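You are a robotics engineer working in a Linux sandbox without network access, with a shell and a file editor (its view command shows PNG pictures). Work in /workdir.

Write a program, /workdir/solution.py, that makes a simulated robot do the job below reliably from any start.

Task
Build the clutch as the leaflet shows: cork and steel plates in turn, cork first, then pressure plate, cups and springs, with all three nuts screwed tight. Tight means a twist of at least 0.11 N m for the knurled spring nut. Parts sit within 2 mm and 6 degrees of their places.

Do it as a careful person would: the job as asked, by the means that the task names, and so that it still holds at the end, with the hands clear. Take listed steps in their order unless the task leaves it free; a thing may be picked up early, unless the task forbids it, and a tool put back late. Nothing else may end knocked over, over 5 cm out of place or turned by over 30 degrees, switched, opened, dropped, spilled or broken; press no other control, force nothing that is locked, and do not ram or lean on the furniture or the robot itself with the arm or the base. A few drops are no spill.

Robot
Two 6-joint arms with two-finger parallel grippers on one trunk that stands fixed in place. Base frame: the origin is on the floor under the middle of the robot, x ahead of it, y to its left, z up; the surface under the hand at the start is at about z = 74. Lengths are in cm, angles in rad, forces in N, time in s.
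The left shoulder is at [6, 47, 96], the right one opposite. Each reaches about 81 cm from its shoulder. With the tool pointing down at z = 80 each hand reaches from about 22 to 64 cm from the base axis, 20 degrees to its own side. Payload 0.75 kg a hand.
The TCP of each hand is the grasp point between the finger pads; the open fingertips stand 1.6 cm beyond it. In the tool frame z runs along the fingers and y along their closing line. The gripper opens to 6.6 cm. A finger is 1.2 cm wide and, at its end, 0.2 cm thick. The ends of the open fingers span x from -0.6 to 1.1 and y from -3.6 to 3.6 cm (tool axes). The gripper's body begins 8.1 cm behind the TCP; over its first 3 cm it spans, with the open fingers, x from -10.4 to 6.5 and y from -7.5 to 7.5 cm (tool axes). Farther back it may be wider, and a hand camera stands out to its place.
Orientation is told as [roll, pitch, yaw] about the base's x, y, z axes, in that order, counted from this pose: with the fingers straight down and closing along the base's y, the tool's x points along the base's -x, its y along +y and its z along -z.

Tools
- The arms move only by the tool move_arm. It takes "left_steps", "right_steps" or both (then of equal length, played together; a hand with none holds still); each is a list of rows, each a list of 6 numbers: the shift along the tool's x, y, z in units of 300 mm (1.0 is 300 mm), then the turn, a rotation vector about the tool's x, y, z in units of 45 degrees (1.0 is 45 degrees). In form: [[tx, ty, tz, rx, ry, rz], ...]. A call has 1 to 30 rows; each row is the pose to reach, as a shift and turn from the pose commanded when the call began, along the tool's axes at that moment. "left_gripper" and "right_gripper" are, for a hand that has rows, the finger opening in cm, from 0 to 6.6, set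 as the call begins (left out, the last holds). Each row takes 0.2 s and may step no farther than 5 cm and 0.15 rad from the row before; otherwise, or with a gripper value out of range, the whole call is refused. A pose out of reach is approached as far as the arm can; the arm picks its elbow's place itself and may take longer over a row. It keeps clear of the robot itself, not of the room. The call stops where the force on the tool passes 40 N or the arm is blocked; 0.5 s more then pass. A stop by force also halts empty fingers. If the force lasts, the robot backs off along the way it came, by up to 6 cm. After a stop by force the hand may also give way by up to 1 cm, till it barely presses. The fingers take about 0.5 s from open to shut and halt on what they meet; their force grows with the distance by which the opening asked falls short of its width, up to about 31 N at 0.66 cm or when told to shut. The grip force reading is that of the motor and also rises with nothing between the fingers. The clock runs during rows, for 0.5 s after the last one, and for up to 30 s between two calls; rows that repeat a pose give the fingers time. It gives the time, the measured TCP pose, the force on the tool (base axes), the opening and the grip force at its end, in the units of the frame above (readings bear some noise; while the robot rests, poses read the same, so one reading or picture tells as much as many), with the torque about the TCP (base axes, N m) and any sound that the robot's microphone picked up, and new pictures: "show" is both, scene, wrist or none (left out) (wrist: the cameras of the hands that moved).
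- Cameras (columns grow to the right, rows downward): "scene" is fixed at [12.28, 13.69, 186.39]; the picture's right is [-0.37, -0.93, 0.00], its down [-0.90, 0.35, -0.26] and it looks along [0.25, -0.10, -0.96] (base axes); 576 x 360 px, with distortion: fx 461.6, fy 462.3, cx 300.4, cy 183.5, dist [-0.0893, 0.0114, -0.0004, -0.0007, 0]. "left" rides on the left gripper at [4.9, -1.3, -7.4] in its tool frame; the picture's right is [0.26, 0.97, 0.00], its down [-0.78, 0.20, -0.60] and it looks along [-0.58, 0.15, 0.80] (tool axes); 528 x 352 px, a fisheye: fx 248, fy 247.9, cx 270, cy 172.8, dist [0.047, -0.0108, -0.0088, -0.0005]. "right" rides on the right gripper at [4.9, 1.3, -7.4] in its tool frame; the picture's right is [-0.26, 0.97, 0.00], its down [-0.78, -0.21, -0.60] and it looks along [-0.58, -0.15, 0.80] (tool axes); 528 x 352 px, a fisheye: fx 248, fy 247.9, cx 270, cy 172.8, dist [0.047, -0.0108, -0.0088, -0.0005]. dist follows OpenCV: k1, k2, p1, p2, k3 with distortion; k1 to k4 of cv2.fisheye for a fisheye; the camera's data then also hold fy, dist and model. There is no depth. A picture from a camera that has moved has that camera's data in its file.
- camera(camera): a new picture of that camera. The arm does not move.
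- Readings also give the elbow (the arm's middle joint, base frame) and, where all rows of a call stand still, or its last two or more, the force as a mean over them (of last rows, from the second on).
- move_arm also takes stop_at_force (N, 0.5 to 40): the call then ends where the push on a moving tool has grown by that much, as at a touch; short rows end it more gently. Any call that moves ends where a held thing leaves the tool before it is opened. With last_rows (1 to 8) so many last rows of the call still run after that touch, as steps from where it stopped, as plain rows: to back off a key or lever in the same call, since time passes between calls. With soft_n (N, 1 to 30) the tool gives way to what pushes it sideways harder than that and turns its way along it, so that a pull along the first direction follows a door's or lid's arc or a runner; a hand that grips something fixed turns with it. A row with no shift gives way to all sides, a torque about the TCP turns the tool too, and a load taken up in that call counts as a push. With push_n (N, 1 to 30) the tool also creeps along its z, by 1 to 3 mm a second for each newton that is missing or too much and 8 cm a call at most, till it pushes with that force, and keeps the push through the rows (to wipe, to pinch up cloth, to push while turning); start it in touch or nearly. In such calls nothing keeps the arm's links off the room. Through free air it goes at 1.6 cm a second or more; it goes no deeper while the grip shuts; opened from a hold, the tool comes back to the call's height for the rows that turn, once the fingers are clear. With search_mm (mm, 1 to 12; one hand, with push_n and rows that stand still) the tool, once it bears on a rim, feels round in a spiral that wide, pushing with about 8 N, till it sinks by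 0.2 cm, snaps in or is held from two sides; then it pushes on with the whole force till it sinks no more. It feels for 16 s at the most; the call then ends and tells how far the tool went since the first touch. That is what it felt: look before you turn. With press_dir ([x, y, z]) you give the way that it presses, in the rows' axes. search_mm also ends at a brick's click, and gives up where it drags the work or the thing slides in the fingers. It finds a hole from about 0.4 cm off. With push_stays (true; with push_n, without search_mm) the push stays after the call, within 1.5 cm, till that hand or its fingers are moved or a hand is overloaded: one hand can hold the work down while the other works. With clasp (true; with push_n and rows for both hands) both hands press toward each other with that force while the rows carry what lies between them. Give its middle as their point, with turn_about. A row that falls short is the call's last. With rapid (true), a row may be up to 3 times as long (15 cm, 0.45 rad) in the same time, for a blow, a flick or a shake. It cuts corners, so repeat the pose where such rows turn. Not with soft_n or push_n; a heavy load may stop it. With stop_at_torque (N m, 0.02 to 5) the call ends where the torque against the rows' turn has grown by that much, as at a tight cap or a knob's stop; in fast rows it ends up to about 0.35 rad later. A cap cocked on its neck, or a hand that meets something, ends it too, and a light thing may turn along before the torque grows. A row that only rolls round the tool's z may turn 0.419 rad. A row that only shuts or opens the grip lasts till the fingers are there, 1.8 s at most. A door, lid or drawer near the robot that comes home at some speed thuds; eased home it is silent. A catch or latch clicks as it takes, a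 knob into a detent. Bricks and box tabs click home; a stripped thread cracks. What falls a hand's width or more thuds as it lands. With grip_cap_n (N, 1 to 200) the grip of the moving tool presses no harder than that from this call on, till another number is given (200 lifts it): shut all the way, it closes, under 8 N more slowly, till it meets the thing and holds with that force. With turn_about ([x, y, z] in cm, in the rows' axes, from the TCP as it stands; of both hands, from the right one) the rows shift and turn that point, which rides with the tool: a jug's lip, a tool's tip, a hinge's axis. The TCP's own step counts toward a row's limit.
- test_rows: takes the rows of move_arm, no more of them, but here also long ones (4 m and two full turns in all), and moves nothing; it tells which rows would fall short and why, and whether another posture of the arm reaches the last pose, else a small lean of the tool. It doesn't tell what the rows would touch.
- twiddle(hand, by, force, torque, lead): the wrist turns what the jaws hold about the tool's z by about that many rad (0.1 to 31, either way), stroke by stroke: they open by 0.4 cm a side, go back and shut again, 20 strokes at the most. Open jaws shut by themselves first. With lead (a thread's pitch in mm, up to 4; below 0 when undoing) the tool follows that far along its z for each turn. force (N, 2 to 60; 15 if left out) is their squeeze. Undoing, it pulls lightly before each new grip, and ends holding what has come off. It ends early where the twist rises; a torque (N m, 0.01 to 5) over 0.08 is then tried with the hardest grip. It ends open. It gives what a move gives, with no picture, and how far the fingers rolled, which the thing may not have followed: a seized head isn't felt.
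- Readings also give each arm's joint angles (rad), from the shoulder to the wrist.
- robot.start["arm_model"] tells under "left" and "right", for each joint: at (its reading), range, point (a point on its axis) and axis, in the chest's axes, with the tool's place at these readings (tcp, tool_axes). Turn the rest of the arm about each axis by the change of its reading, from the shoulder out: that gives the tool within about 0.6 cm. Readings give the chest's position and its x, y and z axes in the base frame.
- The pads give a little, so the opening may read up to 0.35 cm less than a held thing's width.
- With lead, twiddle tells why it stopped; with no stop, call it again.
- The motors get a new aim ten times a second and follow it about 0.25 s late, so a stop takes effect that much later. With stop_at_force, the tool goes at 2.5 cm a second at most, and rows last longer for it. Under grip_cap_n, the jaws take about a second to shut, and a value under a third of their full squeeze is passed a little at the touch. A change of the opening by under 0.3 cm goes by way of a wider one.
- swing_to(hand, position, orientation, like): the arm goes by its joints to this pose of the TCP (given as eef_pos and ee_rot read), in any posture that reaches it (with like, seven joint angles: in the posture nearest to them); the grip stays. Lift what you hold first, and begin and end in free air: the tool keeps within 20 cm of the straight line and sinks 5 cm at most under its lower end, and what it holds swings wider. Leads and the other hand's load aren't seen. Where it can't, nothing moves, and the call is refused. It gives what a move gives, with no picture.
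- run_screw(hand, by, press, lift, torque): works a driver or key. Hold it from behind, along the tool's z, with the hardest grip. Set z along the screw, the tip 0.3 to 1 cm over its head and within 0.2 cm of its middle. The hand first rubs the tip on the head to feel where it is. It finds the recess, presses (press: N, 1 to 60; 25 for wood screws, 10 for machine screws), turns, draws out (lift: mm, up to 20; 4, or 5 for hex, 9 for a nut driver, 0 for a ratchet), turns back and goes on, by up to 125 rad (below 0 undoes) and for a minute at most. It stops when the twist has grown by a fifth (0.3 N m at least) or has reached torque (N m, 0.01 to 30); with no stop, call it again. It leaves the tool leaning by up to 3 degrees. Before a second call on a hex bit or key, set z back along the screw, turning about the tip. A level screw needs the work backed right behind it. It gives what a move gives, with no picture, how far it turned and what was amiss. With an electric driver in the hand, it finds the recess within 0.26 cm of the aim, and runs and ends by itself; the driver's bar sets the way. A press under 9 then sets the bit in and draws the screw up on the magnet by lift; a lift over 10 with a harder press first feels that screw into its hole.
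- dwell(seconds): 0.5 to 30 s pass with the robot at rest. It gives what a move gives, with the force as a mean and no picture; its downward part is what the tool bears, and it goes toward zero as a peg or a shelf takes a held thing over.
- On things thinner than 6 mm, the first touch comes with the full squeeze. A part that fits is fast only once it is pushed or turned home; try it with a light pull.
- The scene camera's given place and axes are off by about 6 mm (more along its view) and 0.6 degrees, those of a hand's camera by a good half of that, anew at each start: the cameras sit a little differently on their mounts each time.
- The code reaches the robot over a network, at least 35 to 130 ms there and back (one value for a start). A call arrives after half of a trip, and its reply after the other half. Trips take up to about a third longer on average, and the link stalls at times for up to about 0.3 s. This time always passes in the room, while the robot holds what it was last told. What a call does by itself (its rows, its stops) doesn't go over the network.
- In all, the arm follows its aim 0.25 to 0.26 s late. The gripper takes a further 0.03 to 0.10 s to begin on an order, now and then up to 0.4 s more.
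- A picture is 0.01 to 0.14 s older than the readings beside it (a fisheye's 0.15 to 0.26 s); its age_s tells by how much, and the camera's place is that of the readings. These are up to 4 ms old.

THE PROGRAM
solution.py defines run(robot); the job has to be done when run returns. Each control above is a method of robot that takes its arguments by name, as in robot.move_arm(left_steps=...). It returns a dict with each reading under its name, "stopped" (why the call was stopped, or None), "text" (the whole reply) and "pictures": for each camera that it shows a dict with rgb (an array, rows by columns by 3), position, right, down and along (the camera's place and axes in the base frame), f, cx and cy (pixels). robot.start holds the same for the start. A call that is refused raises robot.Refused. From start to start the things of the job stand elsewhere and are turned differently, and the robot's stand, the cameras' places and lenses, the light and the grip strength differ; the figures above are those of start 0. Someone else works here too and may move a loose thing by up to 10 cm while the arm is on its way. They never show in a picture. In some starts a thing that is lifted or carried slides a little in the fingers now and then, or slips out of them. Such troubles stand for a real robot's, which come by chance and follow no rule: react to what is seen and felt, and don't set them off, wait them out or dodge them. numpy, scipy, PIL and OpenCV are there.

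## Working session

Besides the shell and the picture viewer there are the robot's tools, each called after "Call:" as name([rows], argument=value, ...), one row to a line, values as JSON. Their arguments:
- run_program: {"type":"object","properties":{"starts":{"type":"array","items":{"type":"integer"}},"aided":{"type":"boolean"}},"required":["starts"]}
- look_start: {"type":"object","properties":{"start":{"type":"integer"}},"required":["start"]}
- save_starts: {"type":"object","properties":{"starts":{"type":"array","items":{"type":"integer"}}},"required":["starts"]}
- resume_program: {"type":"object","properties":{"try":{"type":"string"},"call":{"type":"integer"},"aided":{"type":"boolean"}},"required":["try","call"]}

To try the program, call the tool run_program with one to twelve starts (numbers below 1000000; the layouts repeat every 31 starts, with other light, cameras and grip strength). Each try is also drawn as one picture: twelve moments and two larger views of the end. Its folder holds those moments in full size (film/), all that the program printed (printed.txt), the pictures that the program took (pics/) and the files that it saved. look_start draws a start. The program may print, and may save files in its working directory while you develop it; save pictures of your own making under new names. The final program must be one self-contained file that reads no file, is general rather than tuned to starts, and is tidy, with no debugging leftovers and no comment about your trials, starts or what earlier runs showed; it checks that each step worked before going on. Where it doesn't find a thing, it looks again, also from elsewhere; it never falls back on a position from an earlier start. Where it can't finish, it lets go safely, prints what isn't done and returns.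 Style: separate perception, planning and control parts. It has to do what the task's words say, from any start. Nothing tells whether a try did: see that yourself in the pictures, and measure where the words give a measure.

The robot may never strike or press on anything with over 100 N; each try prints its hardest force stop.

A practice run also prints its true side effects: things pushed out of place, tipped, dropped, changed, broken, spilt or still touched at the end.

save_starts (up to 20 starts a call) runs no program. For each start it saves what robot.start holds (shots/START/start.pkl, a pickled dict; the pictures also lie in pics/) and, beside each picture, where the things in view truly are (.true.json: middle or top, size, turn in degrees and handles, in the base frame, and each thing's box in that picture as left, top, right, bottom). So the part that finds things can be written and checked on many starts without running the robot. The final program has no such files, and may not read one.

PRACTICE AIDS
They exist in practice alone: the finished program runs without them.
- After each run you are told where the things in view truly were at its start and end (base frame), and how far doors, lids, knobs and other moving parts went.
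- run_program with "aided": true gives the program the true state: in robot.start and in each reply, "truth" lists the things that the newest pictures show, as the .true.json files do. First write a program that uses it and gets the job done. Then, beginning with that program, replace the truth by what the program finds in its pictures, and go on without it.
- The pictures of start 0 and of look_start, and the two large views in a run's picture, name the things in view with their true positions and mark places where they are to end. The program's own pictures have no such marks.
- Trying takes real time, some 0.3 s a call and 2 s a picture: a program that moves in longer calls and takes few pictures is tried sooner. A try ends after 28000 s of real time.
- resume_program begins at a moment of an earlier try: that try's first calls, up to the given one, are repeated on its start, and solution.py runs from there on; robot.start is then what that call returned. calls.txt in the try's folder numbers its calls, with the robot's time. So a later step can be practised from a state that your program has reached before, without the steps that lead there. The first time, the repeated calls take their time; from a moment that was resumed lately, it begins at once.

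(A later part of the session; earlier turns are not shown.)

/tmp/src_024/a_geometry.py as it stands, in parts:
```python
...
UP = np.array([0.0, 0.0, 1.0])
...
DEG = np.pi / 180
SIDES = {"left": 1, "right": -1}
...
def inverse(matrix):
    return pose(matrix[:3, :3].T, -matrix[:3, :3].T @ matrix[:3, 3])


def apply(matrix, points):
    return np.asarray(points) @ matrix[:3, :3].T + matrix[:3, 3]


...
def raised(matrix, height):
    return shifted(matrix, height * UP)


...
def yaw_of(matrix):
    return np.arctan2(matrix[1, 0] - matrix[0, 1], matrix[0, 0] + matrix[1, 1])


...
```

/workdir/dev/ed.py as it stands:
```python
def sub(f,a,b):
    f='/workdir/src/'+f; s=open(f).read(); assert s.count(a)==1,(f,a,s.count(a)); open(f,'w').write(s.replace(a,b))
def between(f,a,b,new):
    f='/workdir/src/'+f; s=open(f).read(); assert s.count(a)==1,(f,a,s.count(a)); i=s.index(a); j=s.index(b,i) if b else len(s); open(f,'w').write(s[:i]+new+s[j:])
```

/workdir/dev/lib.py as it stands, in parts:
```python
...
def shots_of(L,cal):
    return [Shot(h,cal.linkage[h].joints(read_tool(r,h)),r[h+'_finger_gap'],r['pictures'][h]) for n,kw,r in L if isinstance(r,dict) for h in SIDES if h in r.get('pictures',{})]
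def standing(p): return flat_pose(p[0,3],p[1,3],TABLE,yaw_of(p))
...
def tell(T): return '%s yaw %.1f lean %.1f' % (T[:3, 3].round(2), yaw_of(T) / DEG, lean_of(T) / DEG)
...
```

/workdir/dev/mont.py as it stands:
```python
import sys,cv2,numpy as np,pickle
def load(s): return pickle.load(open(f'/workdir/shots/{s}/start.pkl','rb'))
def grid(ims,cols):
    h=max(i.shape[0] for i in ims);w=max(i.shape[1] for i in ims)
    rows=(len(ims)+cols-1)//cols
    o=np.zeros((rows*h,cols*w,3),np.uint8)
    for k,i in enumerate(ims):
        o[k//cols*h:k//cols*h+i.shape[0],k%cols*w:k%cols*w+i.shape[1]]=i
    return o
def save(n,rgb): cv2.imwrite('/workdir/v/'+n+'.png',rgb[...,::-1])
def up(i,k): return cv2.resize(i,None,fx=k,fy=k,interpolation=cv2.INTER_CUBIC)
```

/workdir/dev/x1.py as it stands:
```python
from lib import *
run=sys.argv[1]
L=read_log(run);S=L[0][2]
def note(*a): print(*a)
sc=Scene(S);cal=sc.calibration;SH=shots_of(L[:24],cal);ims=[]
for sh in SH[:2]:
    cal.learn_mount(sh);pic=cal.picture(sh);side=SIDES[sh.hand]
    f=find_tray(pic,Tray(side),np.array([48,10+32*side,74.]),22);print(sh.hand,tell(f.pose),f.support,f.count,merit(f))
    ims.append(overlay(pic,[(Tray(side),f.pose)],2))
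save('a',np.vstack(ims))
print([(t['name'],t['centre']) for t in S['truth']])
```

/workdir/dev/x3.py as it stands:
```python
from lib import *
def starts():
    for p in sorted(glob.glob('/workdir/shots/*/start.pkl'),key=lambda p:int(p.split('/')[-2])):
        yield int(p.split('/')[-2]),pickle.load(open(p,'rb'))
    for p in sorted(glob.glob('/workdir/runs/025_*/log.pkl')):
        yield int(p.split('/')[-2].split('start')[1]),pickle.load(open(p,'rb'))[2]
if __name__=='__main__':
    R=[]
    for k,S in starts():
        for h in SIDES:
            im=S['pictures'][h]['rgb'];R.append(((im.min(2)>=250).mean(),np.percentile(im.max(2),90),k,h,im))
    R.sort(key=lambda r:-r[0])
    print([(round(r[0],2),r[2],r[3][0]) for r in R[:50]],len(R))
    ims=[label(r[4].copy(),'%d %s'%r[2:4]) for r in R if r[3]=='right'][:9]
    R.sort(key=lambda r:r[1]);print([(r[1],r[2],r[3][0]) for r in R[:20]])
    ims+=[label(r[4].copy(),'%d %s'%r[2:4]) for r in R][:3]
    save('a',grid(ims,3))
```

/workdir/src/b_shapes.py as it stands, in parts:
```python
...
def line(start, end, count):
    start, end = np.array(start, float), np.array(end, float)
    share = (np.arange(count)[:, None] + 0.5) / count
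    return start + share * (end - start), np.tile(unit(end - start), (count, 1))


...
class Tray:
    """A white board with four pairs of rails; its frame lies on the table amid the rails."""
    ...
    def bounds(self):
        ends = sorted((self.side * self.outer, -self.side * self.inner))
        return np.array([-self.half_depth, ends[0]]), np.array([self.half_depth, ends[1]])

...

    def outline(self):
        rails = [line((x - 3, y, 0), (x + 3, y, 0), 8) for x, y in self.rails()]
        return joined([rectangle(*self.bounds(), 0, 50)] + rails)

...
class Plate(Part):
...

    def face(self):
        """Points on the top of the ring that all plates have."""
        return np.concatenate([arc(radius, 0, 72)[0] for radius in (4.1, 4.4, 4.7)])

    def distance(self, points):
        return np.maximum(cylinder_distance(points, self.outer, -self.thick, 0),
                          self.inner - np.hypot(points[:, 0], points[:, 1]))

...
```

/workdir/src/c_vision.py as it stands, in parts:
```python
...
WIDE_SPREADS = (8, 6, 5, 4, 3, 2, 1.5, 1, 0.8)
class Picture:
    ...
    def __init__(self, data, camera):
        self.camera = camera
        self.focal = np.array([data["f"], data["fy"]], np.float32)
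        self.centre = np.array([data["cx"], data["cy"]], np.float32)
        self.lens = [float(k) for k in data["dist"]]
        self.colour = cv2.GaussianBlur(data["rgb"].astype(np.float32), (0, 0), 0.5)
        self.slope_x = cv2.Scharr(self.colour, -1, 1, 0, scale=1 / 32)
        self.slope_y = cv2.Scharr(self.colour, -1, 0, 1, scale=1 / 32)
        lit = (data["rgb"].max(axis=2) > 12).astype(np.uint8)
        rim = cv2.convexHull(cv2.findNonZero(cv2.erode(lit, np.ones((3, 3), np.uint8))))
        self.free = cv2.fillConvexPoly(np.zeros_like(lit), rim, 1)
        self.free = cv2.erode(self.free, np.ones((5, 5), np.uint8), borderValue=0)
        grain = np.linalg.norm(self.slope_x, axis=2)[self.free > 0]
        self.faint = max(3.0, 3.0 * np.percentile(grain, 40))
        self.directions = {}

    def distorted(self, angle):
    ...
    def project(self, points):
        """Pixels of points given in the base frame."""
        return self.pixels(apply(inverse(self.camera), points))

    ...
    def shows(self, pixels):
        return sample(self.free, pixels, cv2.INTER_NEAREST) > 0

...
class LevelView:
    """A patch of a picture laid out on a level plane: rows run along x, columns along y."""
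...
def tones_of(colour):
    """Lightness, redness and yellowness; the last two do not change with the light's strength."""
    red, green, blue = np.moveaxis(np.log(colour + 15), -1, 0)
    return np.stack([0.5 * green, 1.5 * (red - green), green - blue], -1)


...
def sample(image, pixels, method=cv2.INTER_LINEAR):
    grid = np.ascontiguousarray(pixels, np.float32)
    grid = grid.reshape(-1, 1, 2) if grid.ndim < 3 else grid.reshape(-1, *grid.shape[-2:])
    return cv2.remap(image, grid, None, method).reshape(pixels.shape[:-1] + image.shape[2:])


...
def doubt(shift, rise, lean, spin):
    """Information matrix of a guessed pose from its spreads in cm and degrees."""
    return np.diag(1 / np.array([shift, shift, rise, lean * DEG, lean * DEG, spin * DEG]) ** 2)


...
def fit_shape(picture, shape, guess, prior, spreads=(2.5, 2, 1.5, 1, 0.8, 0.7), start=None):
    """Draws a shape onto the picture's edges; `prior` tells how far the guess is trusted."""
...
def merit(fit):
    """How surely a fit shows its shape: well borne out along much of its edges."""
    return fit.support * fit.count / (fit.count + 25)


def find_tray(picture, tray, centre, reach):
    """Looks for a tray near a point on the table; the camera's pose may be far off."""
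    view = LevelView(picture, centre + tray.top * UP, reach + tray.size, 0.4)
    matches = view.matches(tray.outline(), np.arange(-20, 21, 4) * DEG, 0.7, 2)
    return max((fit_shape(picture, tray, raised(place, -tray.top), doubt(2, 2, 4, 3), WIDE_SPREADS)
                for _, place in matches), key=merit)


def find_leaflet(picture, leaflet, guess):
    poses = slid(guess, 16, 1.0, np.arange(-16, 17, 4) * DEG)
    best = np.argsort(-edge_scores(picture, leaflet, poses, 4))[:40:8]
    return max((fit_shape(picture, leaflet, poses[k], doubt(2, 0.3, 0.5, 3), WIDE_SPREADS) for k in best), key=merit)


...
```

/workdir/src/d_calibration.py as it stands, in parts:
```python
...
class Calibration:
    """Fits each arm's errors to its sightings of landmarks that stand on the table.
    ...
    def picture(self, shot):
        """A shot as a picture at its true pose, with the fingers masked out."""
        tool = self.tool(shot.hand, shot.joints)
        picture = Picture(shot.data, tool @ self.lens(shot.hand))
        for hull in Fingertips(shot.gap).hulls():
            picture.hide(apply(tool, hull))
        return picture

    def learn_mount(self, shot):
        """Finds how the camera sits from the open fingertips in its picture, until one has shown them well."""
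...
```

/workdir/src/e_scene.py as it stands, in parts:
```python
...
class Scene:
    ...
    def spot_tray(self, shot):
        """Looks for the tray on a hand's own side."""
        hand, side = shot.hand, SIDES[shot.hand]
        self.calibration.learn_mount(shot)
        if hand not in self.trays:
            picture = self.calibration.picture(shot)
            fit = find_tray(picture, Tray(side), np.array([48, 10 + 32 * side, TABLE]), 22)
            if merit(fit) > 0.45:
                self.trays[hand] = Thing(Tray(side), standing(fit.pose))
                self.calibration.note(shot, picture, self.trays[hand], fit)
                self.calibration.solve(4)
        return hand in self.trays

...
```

View /workdir/v/a.png

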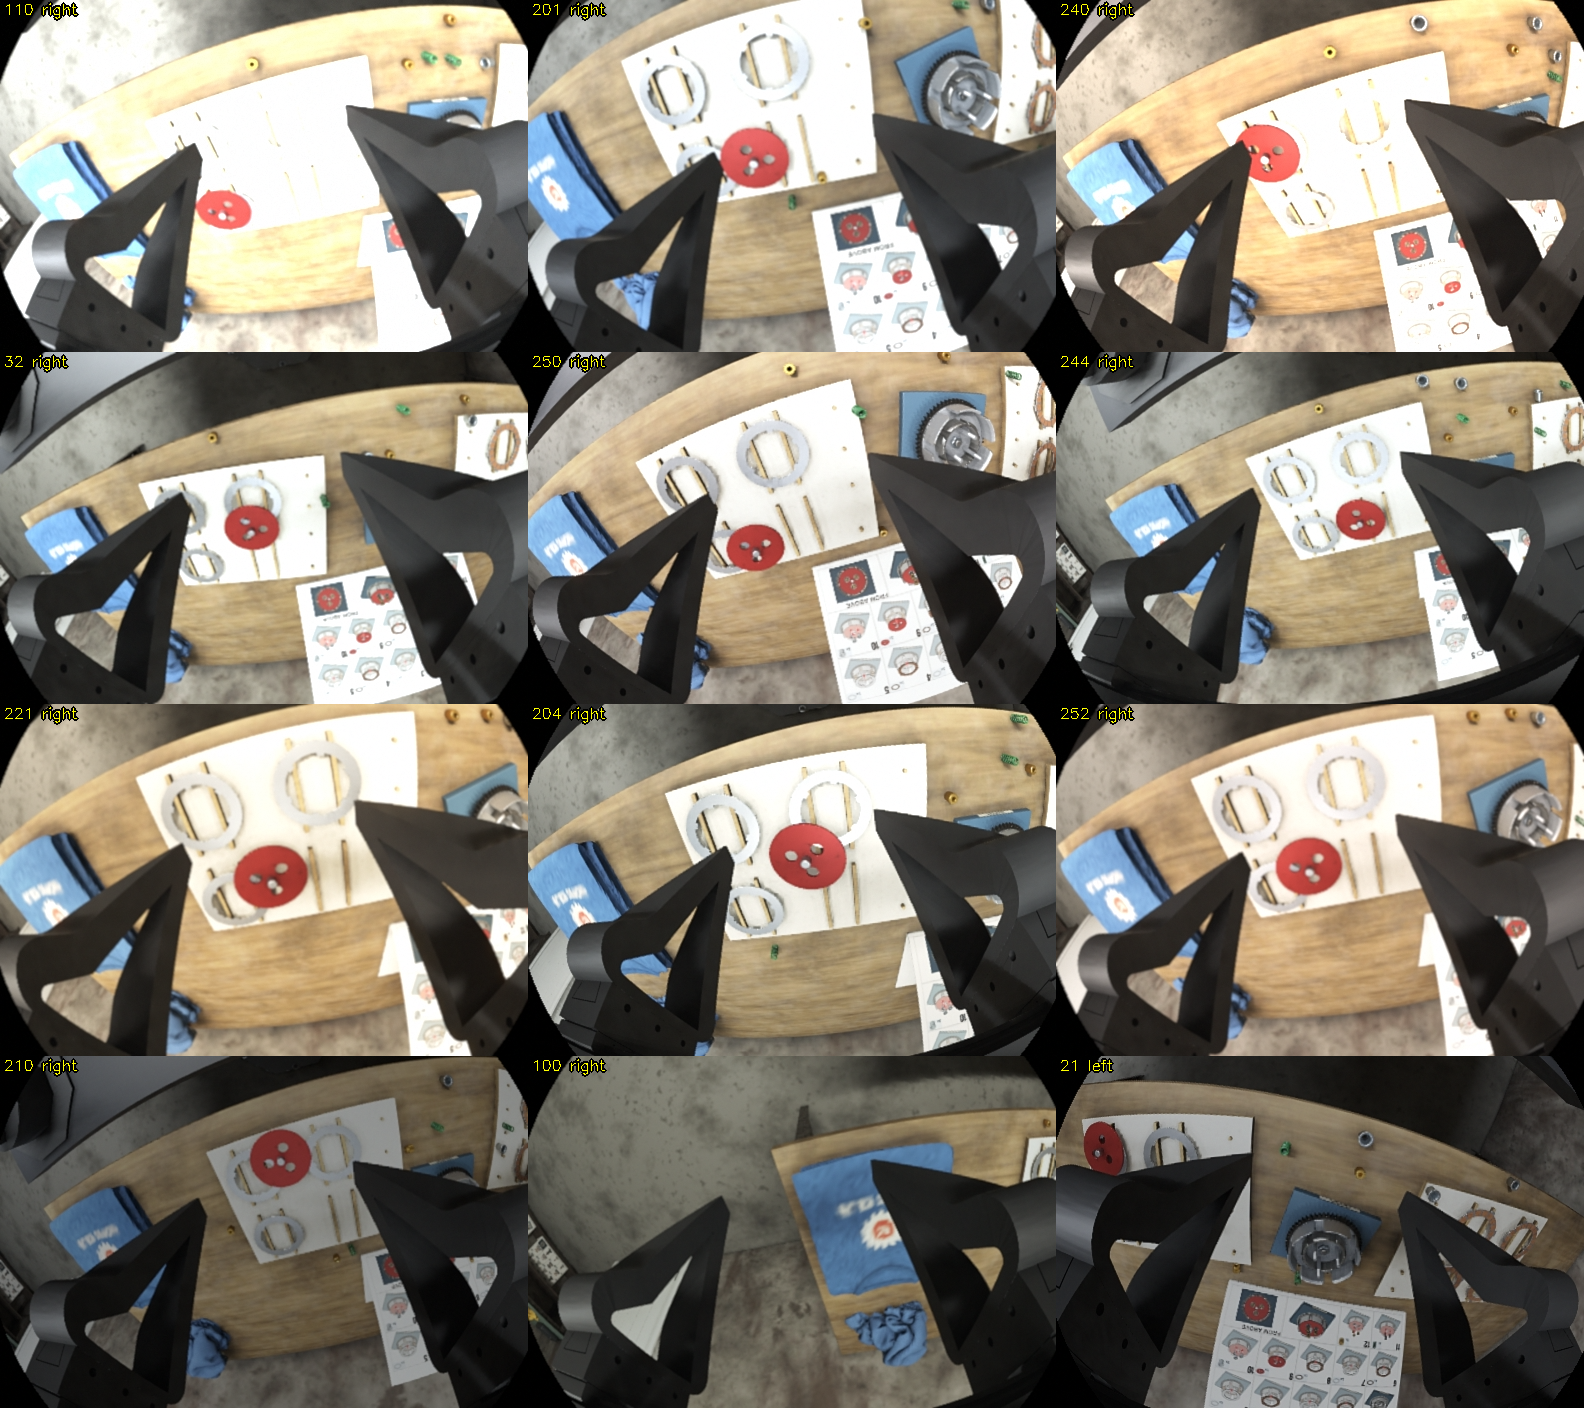

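```bash
cd /workdir/dev; cat > x4.py <<'E'
from lib import *
from x3 import starts
from multiprocessing import Pool
def board(pic,tray,place):
    low,high=tray.bounds();g=np.array([(x,y,tray.top) for x in np.linspace(low[0]+1,high[0]-1,14) for y in np.linspace(low[1]+1,high[1]-1,16)])
    u=pic.project(apply(place,g));s=pic.shows(u);t=tones_of(sample(pic.colour,u[s])) if s.any() else np.zeros((1,3))
    return s.mean(),np.median(t,0)
def one(a):
    k,S=a;cal=Calibration(S);out=[]
    for sh in shots_of([(0,0,S)],cal):
        cal.learn_mount(sh);pic=cal.picture(sh);side=SIDES[sh.hand]
        f=find_tray(pic,Tray(side),np.array([48,10+32*side,74.]),22)
        out.append((k,sh.hand,f.pose,f.support,f.count,merit(f),*board(pic,Tray(side),f.pose),cal.mount_support[sh.hand],2*np.log(np.percentile(pic.colour[...,1][pic.free>0],90)+15)/4))
    return out
if __name__=='__main__':
    with Pool(2) as p: R=p.map(one,list(starts()))
    pickle.dump(R,open('/tmp/x4.pkl','wb'))
E
time python3 x4.py; cat > x5.py <<'E'
from lib import *
R=pickle.load(open('/tmp/x4.pkl','rb'));D=[]
for l,r in R:
    d=inverse(standing(l[2]))@standing(r[2]);bad=np.hypot(d[0,3],d[1,3]+62.6)>9
    if not bad: D.append([*d[:2,3],yaw_of(d)/DEG])
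    for o in (l,r):
        if bad or o[5]<.52 or o[6]<.35 or o[8]<.6: print(o[0],o[1],'BAD' if bad else '',tell(o[2]),'sup %.2f n %d m %.2f shown %.2f'%o[3:7],o[7],'mount %.2f p90 %.2f'%o[8:])
D=np.array(D);print(D.mean(0),D.std(0),D.min(0),D.max(0))
G=np.array([[*o[7],o[7][0]-o[9],o[6]] for p in R for o in p if o[5]>.6]);print(len(G),np.percentile(G,[0,2,50,98,100],axis=0))
E
python3 x5.py
```

```text
2 left BAD [46.38 43.73 76.19] yaw 2.2 lean 4.0 sup 0.79 n 165 m 0.69 shown 0.49 [2.65 0.05 0.1 ] mount 0.80 p90 2.72
2 right BAD [ 44.72 -26.94  74.2 ] yaw 2.3 lean 4.9 sup 0.71 n 259 m 0.65 shown 0.96 [2.71 0.05 0.04] mount 0.86 p90 2.73
4 left BAD [45.28 58.84 73.6 ] yaw 7.0 lean 2.8 sup 0.73 n 233 m 0.66 shown 0.84 [2.67 0.09 0.12] mount 0.82 p90 2.75
4 right BAD [ 44.98 -10.2   73.92] yaw -0.3 lean 1.0 sup 0.75 n 226 m 0.67 shown 0.84 [2.7  0.02 0.06] mount 0.87 p90 2.75
21 left  [53.17 62.   74.18] yaw 3.3 lean 0.1 sup 0.75 n 141 m 0.63 shown 0.32 [2.53 0.01 0.03] mount 0.84 p90 2.60
30 left BAD [48.63 48.27 73.19] yaw -7.4 lean 2.0 sup 0.82 n 186 m 0.72 shown 0.61 [ 2.67 -0.04  0.01] mount 0.86 p90 2.76
30 right BAD [ 48.25 -19.97  73.41] yaw -2.3 lean 1.9 sup 0.63 n 231 m 0.57 shown 0.89 [ 2.7  -0.02  0.01] mount 0.88 p90 2.72
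216 left BAD [48.68 48.44 73.48] yaw -7.3 lean 1.6 sup 0.71 n 165 m 0.62 shown 0.49 [2.67 0.06 0.06] mount 0.83 p90 2.75
216 right BAD [ 48.32 -20.35  73.45] yaw -2.6 lean 1.7 sup 0.71 n 226 m 0.64 shown 0.88 [2.69 0.05 0.06] mount 0.83 p90 2.72
219 left BAD [46.41 44.23 76.5 ] yaw 3.1 lean 4.3 sup 0.76 n 177 m 0.67 shown 0.47 [2.65 0.04 0.09] mount 0.86 p90 2.75
219 right BAD [ 44.97 -26.47  74.35] yaw 2.6 lean 5.0 sup 0.70 n 240 m 0.63 shown 0.88 [ 2.66 -0.03 -0.  ] mount 0.80 p90 2.69
221 left BAD [45.1  58.66 73.42] yaw 7.0 lean 3.1 sup 0.76 n 203 m 0.68 shown 0.75 [2.69 0.08 0.09] mount 0.78 p90 2.77
221 right BAD [ 45.02 -10.31  73.94] yaw -0.5 lean 1.3 sup 0.74 n 231 m 0.67 shown 0.86 [2.77 0.04 0.07] mount 0.87 p90 2.80
247 left BAD [48.54 48.11 73.21] yaw -7.6 lean 1.8 sup 0.78 n 195 m 0.69 shown 0.58 [2.67 0.07 0.08] mount 0.86 p90 2.72
247 right BAD [ 48.31 -20.31  73.49] yaw -2.6 lean 1.7 sup 0.71 n 231 m 0.64 shown 0.92 [2.72 0.03 0.04] mount 0.80 p90 2.74
252 left BAD [45.01 58.62 73.37] yaw 6.7 lean 2.7 sup 0.73 n 227 m 0.66 shown 0.85 [2.79 0.01 0.06] mount 0.84 p90 2.80
252 right BAD [ 44.94 -10.28  73.88] yaw -0.3 lean 1.1 sup 0.72 n 233 m 0.65 shown 0.87 [2.77 0.05 0.04] mount 0.88 p90 2.80
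100 left BAD [56.3  45.28 72.48] yaw 0.3 lean 3.7 sup 0.82 n 141 m 0.70 shown 0.39 [2.73 0.03 0.09] mount 0.77 p90 2.77
100 right BAD [ 18.56 -44.69  73.8 ] yaw 0.6 lean 0.1 sup 0.40 n 60 m 0.28 shown 0.14 [1.91 0.04 0.11] mount 0.88 p90 2.48
110 left BAD [54.61 31.16 75.43] yaw -0.5 lean 2.5 sup 0.76 n 160 m 0.66 shown 0.56 [2.6  0.04 0.05] mount 0.84 p90 2.63
110 right BAD [ 20.13 -11.42  73.86] yaw 0.5 lean 0.2 sup 0.80 n 59 m 0.56 shown 0.03 [2.25 0.02 0.06] mount 0.81 p90 2.80
[ -0.11 -64.32   1.02] [3.37 2.76 4.82] [ -7.59 -70.06  -9.13] [  7.49 -57.48  13.71]
203 [[ 2.51 -0.11 -0.02 -0.12  0.32]
 [ 2.6  -0.05  0.   -0.1   0.43]
 [ 2.7   0.04  0.06 -0.03  0.81]
 [ 2.79  0.11  0.13  0.    0.95]
 [ 2.8   0.16  0.16  0.12  0.97]]
real	1m35.539s
user	2m58.767s
sys	0m1.457s
```

```bash
cd /workdir/dev; cat > e_.py <<'E'
from ed import *
sub('b_shapes',"""    def outline(self):
        rails = [line((x - 3, y, 0)""","""    def face(self):
        \"\"\"Points all over the board.\"\"\"
        low, high = self.bounds()
        return np.array(list(itertools.product(*np.linspace(low + 1, high - 1, 14).T, [self.top])))

    def outline(self):
        rails = [line((x - 3, y, 0)""")
between('c_vision',"def find_tray(","def find_leaflet(",'''def tone_of(picture, points):
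    """The usual tones of the picture at some points, and how many of the points it shows."""
    pixels = picture.project(points)
    shown = pixels[picture.shows(pixels)]
    return np.median(tones_of(sample(picture.colour, shown)), axis=0) if len(shown) else np.zeros(3), len(shown)


def tray_merit(picture, tray, fit):
    """The merit of a tray's fit, or none unless a fair share of it shows as a white board."""
    tones, count = tone_of(picture, apply(fit.pose, tray.face()))
    return merit(fit) * (count > 0.2 * len(tray.face()) and tones[0] > picture.bright - 0.22 and tones[2] < 0.28)


def find_tray(picture, tray, centre, reach):
    """Looks for a tray near a point on the table; the camera's pose may be far off."""
    view = LevelView(picture, centre + tray.top * UP, reach + tray.size, 0.4)
    matches = view.matches(tray.outline(), np.arange(-20, 21, 4) * DEG, 0.7, 2 + int(reach / 6))
    return max((fit_shape(picture, tray, raised(place, -tray.top), doubt(2, 2, 4, 3), WIDE_SPREADS)
                for _, place in matches), key=lambda fit: tray_merit(picture, tray, fit))


''')
sub('c_vision',"""        self.directions = {}
""","""        self.bright = np.percentile(tones_of(self.colour[::4, ::4][self.free[::4, ::4] > 0])[:, 0], 90)
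        self.directions = {}
""")
sub('e_scene',"""            if merit(fit) > 0.45:
                self.trays""","""            if tray_merit(picture, Tray(side), fit) > 0.45:
                self.trays""")
E
python3 e_.py; python3 x1.py 025_start110 | head -4; cat ed.py
```

```text
left [54.61 31.16 75.43] yaw -0.5 lean 2.5 0.7574127538792043 160 0.6550596790306632
right [ 20.13 -11.42  73.86] yaw 0.5 lean 0.2 0.7966390192811096 59 0.5595440730664937
[('clutch basket', [55.4, -0.6, 78.3]), ('cork plate', [46.7, 22.7, 76.5]), ('steel plate', [47.2, -26.3, 76.4]), ('cork plate', [60.3, 22.7, 76.5]), ('steel plate', [47.7, -40.1, 76.4]), ('cork plate', [46.7, 36.5, 76.5]), ('steel plate', [61.3, -39.6, 76.4]), ('cork plate', [60.3, 36.5, 76.5]), ('pressure plate', [60.8, -40.8, 77.3]), ('spring cup', [43.1, 7.4, 74.9]), ('clutch spring', [41.4, -4.6, 75.5]), ('spring cup', [66.6, 8.6, 75.0]), ('clutch spring', [69.1, 35.6, 75.5]), ('spring cup', [36.0, 23.9, 75.0]), ('clutch spring', [42.1, -0.4, 75.5]), ('knurled spring nut', [38.0, -28.3, 74.8])]
def sub(f,a,b):
    f='/workdir/src/'+f; s=open(f).read(); assert s.count(a)==1,(f,a,s.count(a)); open(f,'w').write(s.replace(a,b))
def between(f,a,b,new):
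    f='/workdir/src/'+f; s=open(f).read(); assert s.count(a)==1,(f,a,s.count(a)); i=s.index(a); j=s.index(b,i) if b else len(s); open(f,'w').write(s[:i]+new+s[j:])Traceback (most recent call last):
  File "/workdir/dev/e_.py", line 2, in <module>
    sub('b_shapes',"""    def outline(self):
    ~~~^^^^^^^^^^^^^^^^^^^^^^^^^^^^^^^^^^^^^
            rails = [line((x - 3, y, 0)""","""    def face(self):
            ^^^^^^^^^^^^^^^^^^^^^^^^^^^^^^^^^^^^^^^^^^^^^^^^^^^^^
    ...<4 lines>...
        def outline(self):
        ^^^^^^^^^^^^^^^^^^
            rails = [line((x - 3, y, 0)""")
            ^^^^^^^^^^^^^^^^^^^^^^^^^^^^^^^
  File "/workdir/dev/ed.py", line 2, in sub
    f='/workdir/src/'+f; s=open(f).read(); assert s.count(a)==1,(f,a,s.count(a)); open(f,'w').write(s.replace(a,b))
                           ~~~~^^^
FileNotFoundError: [Errno 2] No such file or directory: '/workdir/src/b_shapes'
```

```bash
cd /workdir; cat src/p_job.py src/l_work.py src/n_fit.py
```

```text
# --------------------------------------------------------------------------
# The job
# --------------------------------------------------------------------------

class Job:
    """Fills the seats of the basket one after the other, trying again after a setback."""

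    MOST_TRIES, MOST_MOVES = 11, 7

    def __init__(self, robot):
        self.worker = Worker(robot)
        self.scene, self.planner = self.worker.scene, self.worker.planner
        self.surveyor, self.fitter = Surveyor(self.worker), Fitter(self.worker)
        self.runner = NutRunner(self.fitter)
        self.open_seats = seats(Basket())
        self.loose_nuts, self.shifted = 0, []

    def persist(self, step, *arguments):
        """Does a step; after a setback the hand is cleared and what has moved is found again."""
        reason = None
        for _ in range(self.MOST_TRIES):
            try:
                if reason:
                    self.recover()
                return step(*arguments)
            except Setback as setback:
                note('SETBACK', setback)
                print("Setback:", setback)
                reason = str(setback)
        raise Impasse(reason)

    def recover(self):
        self.planner.shun_attempt()
        self.worker.withdraw()
        if self.scene.basket_lost:
            self.surveyor.find_basket()
        self.surveyor.follow_leads()

    def clear_away(self, part):
        """Moves a part out of the way, and looks for what it may have hidden."""
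        move, place = self.planner.aside(part), part.pose
        note('ASIDE', part.shape.name, '%.2f' % move.cost, move.hand)
        if not np.isfinite(move.cost):
            raise Impasse("there is no room for the %s" % part.shape.name)
        self.worker.pick(part, move)
        self.shifted.append(part)
        if isinstance(part.shape, Plate) and self.scene.missing(SteelPlate) > 0:
            self.scene.leads.append(Thing(SteelPlate(), place))
        self.worker.put_down(move.place)
        self.surveyor.follow_leads()

    def make_room(self, part):
        """Shifts what keeps a part from its seat: another part, or else the basket."""
        blocker = self.planner.in_the_way(part, self.open_seats[0])
        if blocker:
            return self.clear_away(blocker)
        drag = self.planner.making_room(part)
        note('MAKE ROOM', drag and (drag.hand, drag.shift))
        if drag is None:
            raise Impasse("the %s cannot be taken from where it lies" % part.shape.name)
        self.worker.drag_basket(drag)
        self.surveyor.find_basket()

    def uncover_steel(self):
        """Takes the pressure plate off the steel plates, which it may hide."""
        scene = self.scene
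        if scene.missing(PressurePlate) > 0:
            self.surveyor.search(PressurePlate())
        for lid in of_kind(scene.parts, PressurePlate):
            if lid not in self.shifted and (scene.missing(SteelPlate) > 0 or any(
                    lid in scene.lying_on(plate) for plate in of_kind(scene.parts, SteelPlate))):
                self.clear_away(lid)

    def free_parts(self, shape):
        """Parts of a kind that can be taken; if there are none, one is uncovered or searched for."""
        scene = self.scene
        if isinstance(shape, SteelPlate):
            self.uncover_steel()
        for _ in range(4):
            known = of_kind(scene.parts, shape)
            free = list(filter(scene.is_on_basket, known)) or [part for part in known if not scene.lying_on(part)]
            if free:
                return free
            if known:
                self.clear_away(scene.lying_on(known[0])[0])
            elif not self.surveyor.search(shape):
                break
        raise Impasse("no %s was found" % shape.name)

    def fetch(self, seat):
        """Gets a part into a hand that can bring it to the seat, setting it down on the way if need be."""
        for _ in range(self.MOST_MOVES):
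            plans = [(self.planner.to_seat(part, seat), part) for part in self.free_parts(seat.shape)]
            plan, part = min(plans, key=lambda option: option[0].cost)
            note('MOVE', part.shape.name, '%.2f' % plan.cost, plan.move.hand, plan.move.hold and round(plan.move.hold.lean / DEG), plan.last, tell(part.pose))
            if not np.isfinite(plan.cost):
                self.make_room(part)
                continue
            self.worker.pick(part, plan.move)
            if plan.last:
                return
            self.worker.put_down(plan.move.place)
        raise Setback("the %s did not get to its seat" % seat.shape.name)

    def mount(self, seat):
        """Brings a part to its seat, unless a try that failed may have left one there, and makes sure of it."""
        is_nut, picture = isinstance(seat.shape, Nut), None
        if not self.scene.seat_unchecked:
            self.fetch(seat)
            (self.runner.start if is_nut else self.fitter.insert)(seat)
            picture = self.worker.picture()
        self.fitter.check_seat(seat, picture)
        if is_nut and not self.runner.tighten(seat):
            self.loose_nuts += 1

    def fill(self, seat):
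        self.persist(self.mount, seat)
        self.scene.basket.shape.mounted.append(Thing(seat.shape, seat.pose))
        self.scene.seat_unchecked = False
        self.open_seats.pop(0)

    def build(self):
        self.persist(self.surveyor.take_stock)
        while self.open_seats:
            self.fill(self.open_seats[0])

    def finish(self):
        """Leaves both hands empty and clear, and tells what is not done."""
        worker = self.worker
        for _ in range(3):
            try:
                if worker.load:
                    worker.withdraw()
                for hand in sorted(SIDES, key=lambda hand: hand != worker.arm.hand):
                    worker.park(hand)
                break
            except (Setback, Impasse) as trouble:
                print("Setback:", trouble)
        if self.open_seats:
            print("Not put in:", ", ".join(seat.shape.name for seat in self.open_seats))
        if self.loose_nuts:
            print("Not felt to be tight: %d of the nuts" % self.loose_nuts)
        if not self.open_seats and not self.loose_nuts:
            print("The clutch is built, and all three nuts are tight.")


def run(robot):
    job = Job(robot)
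    try:
        job.build()
    except Impasse as impasse:
        print("Cannot go on:", impasse)
    job.finish()
# --------------------------------------------------------------------------
# Control: looking, picking up and putting down
# --------------------------------------------------------------------------

SEE = {"rest": 2, "show": "wrist"}


class Load:
    """A part in a hand, its pose in the tool's frame, and the pose from which it was taken."""

    def __init__(self, part, hold, held, origin):
        self.part, self.hold, self.held, self.origin = part, hold, held, origin
        self.shape = part.shape

    def points(self):
        return apply(self.held, self.shape.extent())

    def foot(self):
        """The middle of the part's underside, in the tool's frame."""
        return apply(self.held, self.shape.bottom * UP)

    def true_hold(self):
        return self.hold._replace(tool=inverse(self.held))


class Worker:
    """Handles the loose parts, with one arm at a time."""

    def __init__(self, robot):
        self.scene = Scene(robot.start)
        self.space = Space(self.scene)
        self.planner = Planner(self.scene, self.space)
        self.arms = {hand: Arm(robot, hand, self.scene.calibration) for hand in SIDES}
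        self.arm, self.load = self.arms["left"], None
        self.parked = set()

    def park(self, hand):
        if hand not in self.parked:
            self.arm = self.arms[hand]
            self.go(pose(DOWNWARD, (32, 50 * SIDES[hand], 100)))
            self.parked.add(hand)

    def use(self, hand):
        """Makes a hand the working one, with the other out of its way."""
        for other in set(SIDES) - {hand}:
            self.park(other)
        self.arm = self.arms[hand]
        self.parked.discard(hand)

    def go(self, tool, **options):
        arm = self.arm
        points = [HAND_BODY, finger_points(max(arm.gap, options.get("gap") or 0))[::3]]
        points += [self.load.points()] if self.load else []
        arm.travel(self.space.route(arm.hand, arm.joints, arm.joints_for(tool), np.concatenate(points)), **options)

    def rise(self, height=Planner.HOVER):
        self.arm.glide(raised(self.arm.tool(), height), 1.5, **SEE)

    def picture(self):
        return self.scene.calibration.picture(self.arm.shot())

    def look(self, target, distance, spin=0.0, slant=0.0, hands=SIDES):
        """Takes a picture of a point with the hand that sees it best; gives None if none does."""
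        views = []
        for hand in hands:
            cost, tool = self.space.view(hand, np.asarray(target, float), distance, spin, slant)
            views.append((cost + 0.25 * (hand != self.arm.hand), hand, tool))
        _, hand, tool = min(views, key=first)
        if tool is None:
            return None
        self.use(hand)
        self.go(tool, gap=6.6, **SEE)
        return self.picture()

    def sight(self, part, reach):
        """Finds a loose part anew in the newest picture, and gives the change of its pose."""
        place = self.scene.refit(self.picture(), part, reach)
        if place is None:
            self.scene.lose(part)
            raise Setback("the %s is not where it was" % part.shape.name)
        change, part.pose = place @ inverse(part.pose), place
        return change

    def pick(self, part, move):
        self.use(move.hand)
        arm, hold = self.arm, move.hold
        tool = self.planner.attempt = move.grasp @ hold.tool
        self.go(raised(tool, Planner.HOVER), gap=max(hold.width + ROOM, 4.0), **SEE)
        tool = self.sight(part, 1.2) @ tool
        arm.glide(raised(tool, 2.0), 1.0, **SEE)
        tool = self.sight(part, 0.4) @ tool
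        arm.edge(raised(tool, 1.1), hold.pinch, gap=hold.width + ROOM + 0.3)
        arm.settle(tool, hold.pinch, 0.2)
        if self.space.finger_gaps(apply(tool, Fingertips(hold.width + ROOM).ends()), part).min() > 0.1:
            arm.alight(tool, hold.pinch, 0.17 if isinstance(part.shape, Plate) else 0.3)
        else:
            arm.alight(raised(tool, 0.6), hold.pinch, 0.2)
            arm.descend(tool, hold.pinch)
        arm.grip(0)
        note('gap', arm.gap, 'of', hold.width, arm.miss(tool, hold.pinch))
        if abs(arm.gap - hold.width + 0.12) > 0.35:
            arm.grip(max(arm.gap, hold.width) + ROOM)
            self.scene.lose(part)
            raise Setback("the fingers missed the %s" % part.shape.name)
        held = inverse(arm.tool()) @ tool @ inverse(hold.tool)
        held[1, 3] -= apply(held, apply(hold.tool, hold.pinch))[1]
        self.load = Load(part, hold, held, tool @ inverse(hold.tool))
        self.scene.parts.remove(part)
        self.rise()
        self.check_load(firm=False)

    def check_load(self, firm=True):
        """Finds how the part lies in the fingers now, and gives the picture."""
        load, tool, picture = self.load, self.arm.tool(), self.picture()
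        if not self.arm.holds(load.hold.width):
            raise Setback("the %s slipped out" % load.shape.name)
        fit = self.scene.refit_held(picture, tool, load.shape, load.held, firm)
        note('held', in_tool(load.held, inverse(tool) @ fit.pose), '%.2f %d gap %.2f' % (fit.support, fit.count, self.arm.gap), tell(fit.pose), true_near(load.shape, fit.pose))
        load.held, load.part.pose = inverse(tool) @ fit.pose, fit.pose
        return picture

    def let_go(self):
        """Opens the fingers a little; where they halt on something, the hand rises a little and opens them wider."""
        arm, load, self.load = self.arm, self.load, None
        shut = arm.gap
        for count in range(3):
            with suppress(Setback):
                if count:
                    arm.glide(raised(arm.tool(), 0.25))
                arm.grip(max(shut, load.hold.width) + load.shape.let_go + 0.35 * count)
            note('opened %.2f from %.2f' % (arm.gap, shut))
            if arm.gap > shut + 0.25:
                return

    def put_down(self, place):
        """Sets the held part down; `place` is its pose there."""
        arm, load = self.arm, self.load
        self.go(raised(place, Planner.HOVER) @ inverse(load.held), **SEE)
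        self.check_load()
        arm.glide(raised(place, 1.2) @ inverse(load.held), 1.2)
        tool = raised(place, 0.05) @ inverse(load.held)
        arm.descend(tool, load.foot())
        note('put miss', arm.miss(tool, load.foot()))
        load.part.pose = shifted(place, -arm.miss(tool, load.foot())[:3] * (1, 1, 0))
        self.scene.parts.append(load.part)
        self.let_go()
        self.rise()
        self.sight(load.part, 0.8)

    def drag_basket(self, drag):
        """Draws the basket a little way over the table, by one of its studs."""
        self.use(drag.hand)
        arm, basket = self.arm, self.scene.basket
        held = inverse(drag.tool) @ basket.pose
        self.go(raised(drag.tool, Planner.HOVER), gap=1.6, **SEE)
        self.sight_basket()
        tool = basket.pose @ inverse(held)
        arm.glide(raised(tool, 2.8), 1.0)
        arm.settle(tool, TIP, 0.15)
        arm.descend(tool, TIP)
        self.scene.basket_lost = True
        try:
            arm.grip(0)
            arm.haul(drag.shift)
        finally:
            shift = -arm.miss(tool, TIP)[:3] * (1, 1, 0)
            basket.pose, self.scene.basket_dragged = shifted(basket.pose, shift), self.scene.basket_dragged + shift
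            arm.grip(1.6)
        self.rise()

    def sight_basket(self):
        """Finds the basket anew in the newest picture."""
        if not self.scene.refit_basket(self.picture()):
            self.scene.basket_lost = True
            raise Setback("the basket is not where it was")

    def withdraw(self):
        """Takes the hand up and away from a step that failed; what it still holds is set down."""
        arm, load = self.arm, self.load
        clear = min(arm.tool()[2, 3] + Planner.HOVER, TABLE + 18)
        for _ in range(2):
            if arm.tool()[2, 3] < clear - 1.5:
                with suppress(Slip):
                    self.rise(clear - arm.tool()[2, 3])
        if load and not arm.holds(load.hold.width):
            self.scene.lose(Thing(load.shape, arm.tool() @ load.held))
            self.load = None
        if self.load:
            place = self.planner.resting_place(arm.hand, load.true_hold(), load.part)
            self.put_down(load.origin if place is None else place)


# --------------------------------------------------------------------------
# Control: putting a part into the basket
# --------------------------------------------------------------------------

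class Fitter:
    """Brings the held part to its seat, by what the hand's camera sees of the part and the basket."""

    SPIRAL = np.r_[0, np.linspace(0.2, 0.55, 20), 0.4, 0.3, 0.15, 0, 0]
    OVER_STUDS, OVER_WALL = Basket.stud_top + 0.7, Basket.wall_top + 0.55

    def __init__(self, worker):
        self.worker, self.scene, self.planner = worker, worker.scene, worker.planner

    def over_seat(self, seat, height=None):
        """The tool's pose for letting the held part go, or with the part's lowest point at another height over that."""
        load = self.worker.load
        place = self.planner.release(seat, load.true_hold())
        if height is not None:
            place = raised(place, height - apply(place, load.shape.extent())[:, 2].min())
        return self.scene.basket.pose @ place @ inverse(load.held)

    def check_aim(self, settled):
        load = self.worker.load
        seen = self.scene.refit_basket(self.worker.check_load(), [load.part], settled)
        note('  in basket', tell(inverse(self.scene.basket.pose) @ load.part.pose))
        return seen

    def line_up(self, seat, height, settled):
        """Takes the held part to a height, and centres it there."""
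        arm, load = self.worker.arm, self.worker.load
        arm.edge(self.over_seat(seat, height), load.foot(), rest=1, show="wrist")
        if not self.check_aim(settled) and not settled:
            self.scene.basket_lost = True
            raise Setback("the basket is not where it was")
        arm.settle(self.over_seat(seat, height), load.foot(), 0.1, 3)
        note('lined', arm.miss(self.over_seat(seat, height), load.foot()))

    def bring(self, seat):
        """Brings the held part to just over the studs, and gives its seat in the turn in which it is to go down."""
        worker = self.worker
        turned = self.planner.in_basket(worker.arm.hand, worker.load.true_hold(), seat)[1]
        if turned is None:
            raise Setback("the %s does not fit in as it is held" % seat.shape.name)
        self.planner.attempt = self.over_seat(turned, 12.0)
        worker.go(self.over_seat(turned, 12.0), **SEE)
        self.check_aim(False)
        worker.arm.glide(self.over_seat(turned, 10.2), 1.0)
        self.line_up(turned, self.OVER_STUDS, False)
        return turned

    def back_off(self, seat, above):
        """Lifts a held part that did not go in, and aims it anew."""
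        self.worker.arm.glide(self.over_seat(seat, above + 1.0), 0.7, **SEE)
        self.worker.check_load(firm=False)
        self.line_up(seat, above, above < self.OVER_STUDS)

    def feel_in(self, tool):
        """Presses the held part lightly on what it has met, and moves it in a spiral about its place."""
        arm, foot = self.worker.arm, self.worker.load.foot()
        arm.stir(tool, foot, [(-arm.miss(tool, foot)[2] - 0.6) * UP] * len(self.SPIRAL), self.SPIRAL)
        note('felt in', arm.miss(tool, foot))

    def work_down(self, seat, above, height=None):
        """Lowers the held part past an edge, on which it may catch."""
        arm, load = self.worker.arm, self.worker.load
        for count in range(4):
            if count:
                self.back_off(seat, above)
            tool = self.over_seat(seat, height)
            if not arm.descend(tool, load.foot()):
                self.feel_in(tool)
                if not arm.descend(tool, load.foot()):
                    continue
            note('lowered', arm.miss(tool, load.foot()))
            return
        raise Setback("the %s does not go down" % load.shape.name)

    def insert(self, seat):
        seat = self.bring(seat)
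        if isinstance(seat.shape, Sleeve):
            self.work_down(seat, self.OVER_STUDS, self.OVER_WALL + 0.1)
        self.line_up(seat, self.OVER_WALL, True)
        self.work_down(seat, self.OVER_WALL)
        if isinstance(seat.shape, SteelPlate):
            self.hook(self.over_seat(seat))
        self.leave(Planner.HOVER)

    def hook(self, tool):
        """Draws the dipped side of a held steel plate against the hub, which gives the other side room to fall."""
        arm, load = self.worker.arm, self.worker.load
        outward = unit((apply(tool, load.hold.pinch) - apply(tool, load.foot())) * (1, 1, 0))
        arm.edge(shifted(tool, 0.38 * outward - arm.miss(tool, load.hold.pinch)[2] * UP), load.hold.pinch, rest=1)
        note('hooked', arm.miss(tool, load.hold.pinch), outward)

    def leave(self, height):
        """Lets the held part go in the basket."""
        self.scene.seat_unchecked = True
        self.worker.let_go()
        self.worker.rise(height)

    def find_in_seat(self, seat, picture):
        """The pose in the basket of the part at a seat, or None if it is not seen; and whether it sits right."""
        scene = self.scene
        if not picture:
            return None, False
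        if not scene.refit_basket(picture, [Thing(seat.shape, scene.basket.pose @ seat.pose)]):
            note('no basket')
        place = scene.seat_fit(picture, seat)
        if place is None:
            note('LAID', seat.shape.name, 'not seen')
            return None, False
        hang = place[2, 3] - seat.pose[2, 3] + 0.75 * seat.shape.size * np.sin(lean_of(place))
        note('LAID', seat.shape.name, 'hang %.2f' % hang, tell(place), 'want', tell(seat.pose), true_near(seat.shape, scene.basket.pose @ place), true_near(Basket, scene.basket.pose))
        return place, hang < seat.shape.most_hang

    def ease_in(self, seat, place, depth):
        """Sets the shut fingers on the highest side of a part that hangs; they sink to a depth, stir it and turn it.

        On a steel plate they also draw outward, since its inner edge is what hangs on the hub.
        """
        worker, frame, shape = self.worker, self.scene.basket.pose, seat.shape
        radius, drift, circle = (4.1, 0.5, 0.3) if isinstance(shape, SteelPlate) else (shape.touch_radius, 0.0, 0.45)
        bearing = np.arctan2(-place[1, 2], -place[0, 2])
        twist = wrap(yaw_of(seat.pose) - yaw_of(place), 2 * np.pi / shape.symmetry) if shape.symmetry else 0.0
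        point = place[:3, 3] + radius * (heading(bearing) + np.tan(lean_of(place)) * UP) + shape.top * isinstance(shape, Sleeve) * UP
        hand, tool = self.planner.touch(point)
        worker.use(hand)
        worker.go(raised(tool, Planner.HOVER), gap=0, **SEE)
        self.scene.refit_basket(worker.picture(), [Thing(shape, frame @ place)])
        arm, tool = worker.arm, self.scene.basket.pose @ inverse(frame) @ tool
        arm.glide(raised(tool, 1.6), 1.0)
        arm.descend(raised(tool, 0.4), TIP)
        rows, bearing = np.arange(52), bearing + yaw_of(frame)
        shifts = [(radius + outward) * heading(bearing + angle) - radius * heading(bearing) + height * UP
                  for angle, outward, height in zip(np.interp(rows, (20, 48), (0, 1.2 * twist)),
                                                    np.interp(rows, (14, 48), (0, drift)),
                                                    np.interp(rows, (0, 24, 51), (0.3, 0.1 - depth, -depth)))]
        arm.stir(tool, TIP, shifts, np.full(len(rows), circle))
        note('eased twist %.0f' % (twist / DEG), arm.miss(tool, TIP))
        worker.rise()

    def check_seat(self, seat, picture):
        """Makes sure that a seat is filled; a part that hangs over it is eased in, or left to be taken again."""
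        scene, shape, eased, unseen = self.scene, seat.shape, 0, 0
        if self.find_in_seat(seat, picture)[1]:
            return
        for spin in (0, 1.3, -1.3) * 3:
            place, sits = self.find_in_seat(
                seat, self.worker.look(apply(scene.basket.pose, seat.pose[:3, 3]), shape.close_look, spin, 0.35))
            if sits:
                return
            unseen = unseen + 1 if place is None else 0
            if unseen == 3:
                scene.leads.append(Thing(shape, scene.basket.pose))
                scene.seat_unchecked = False
                raise Setback("no %s is in its place" % shape.name)
            if place is not None:
                part = Thing(shape, scene.basket.pose @ place)
                if (eased >= 2 or apart(place, seat.pose) > 0.6) and self.planner.grasps(part, part.pose):
                    scene.parts.append(part)
                    scene.seat_unchecked = False
                    raise Setback("the %s hangs over its place" % shape.name)
                self.ease_in(seat, place, min(0.45 + 0.15 * eased, 0.8))
                eased += 1
        raise Impasse("the %s does not sit in its place" % shape.name)
```

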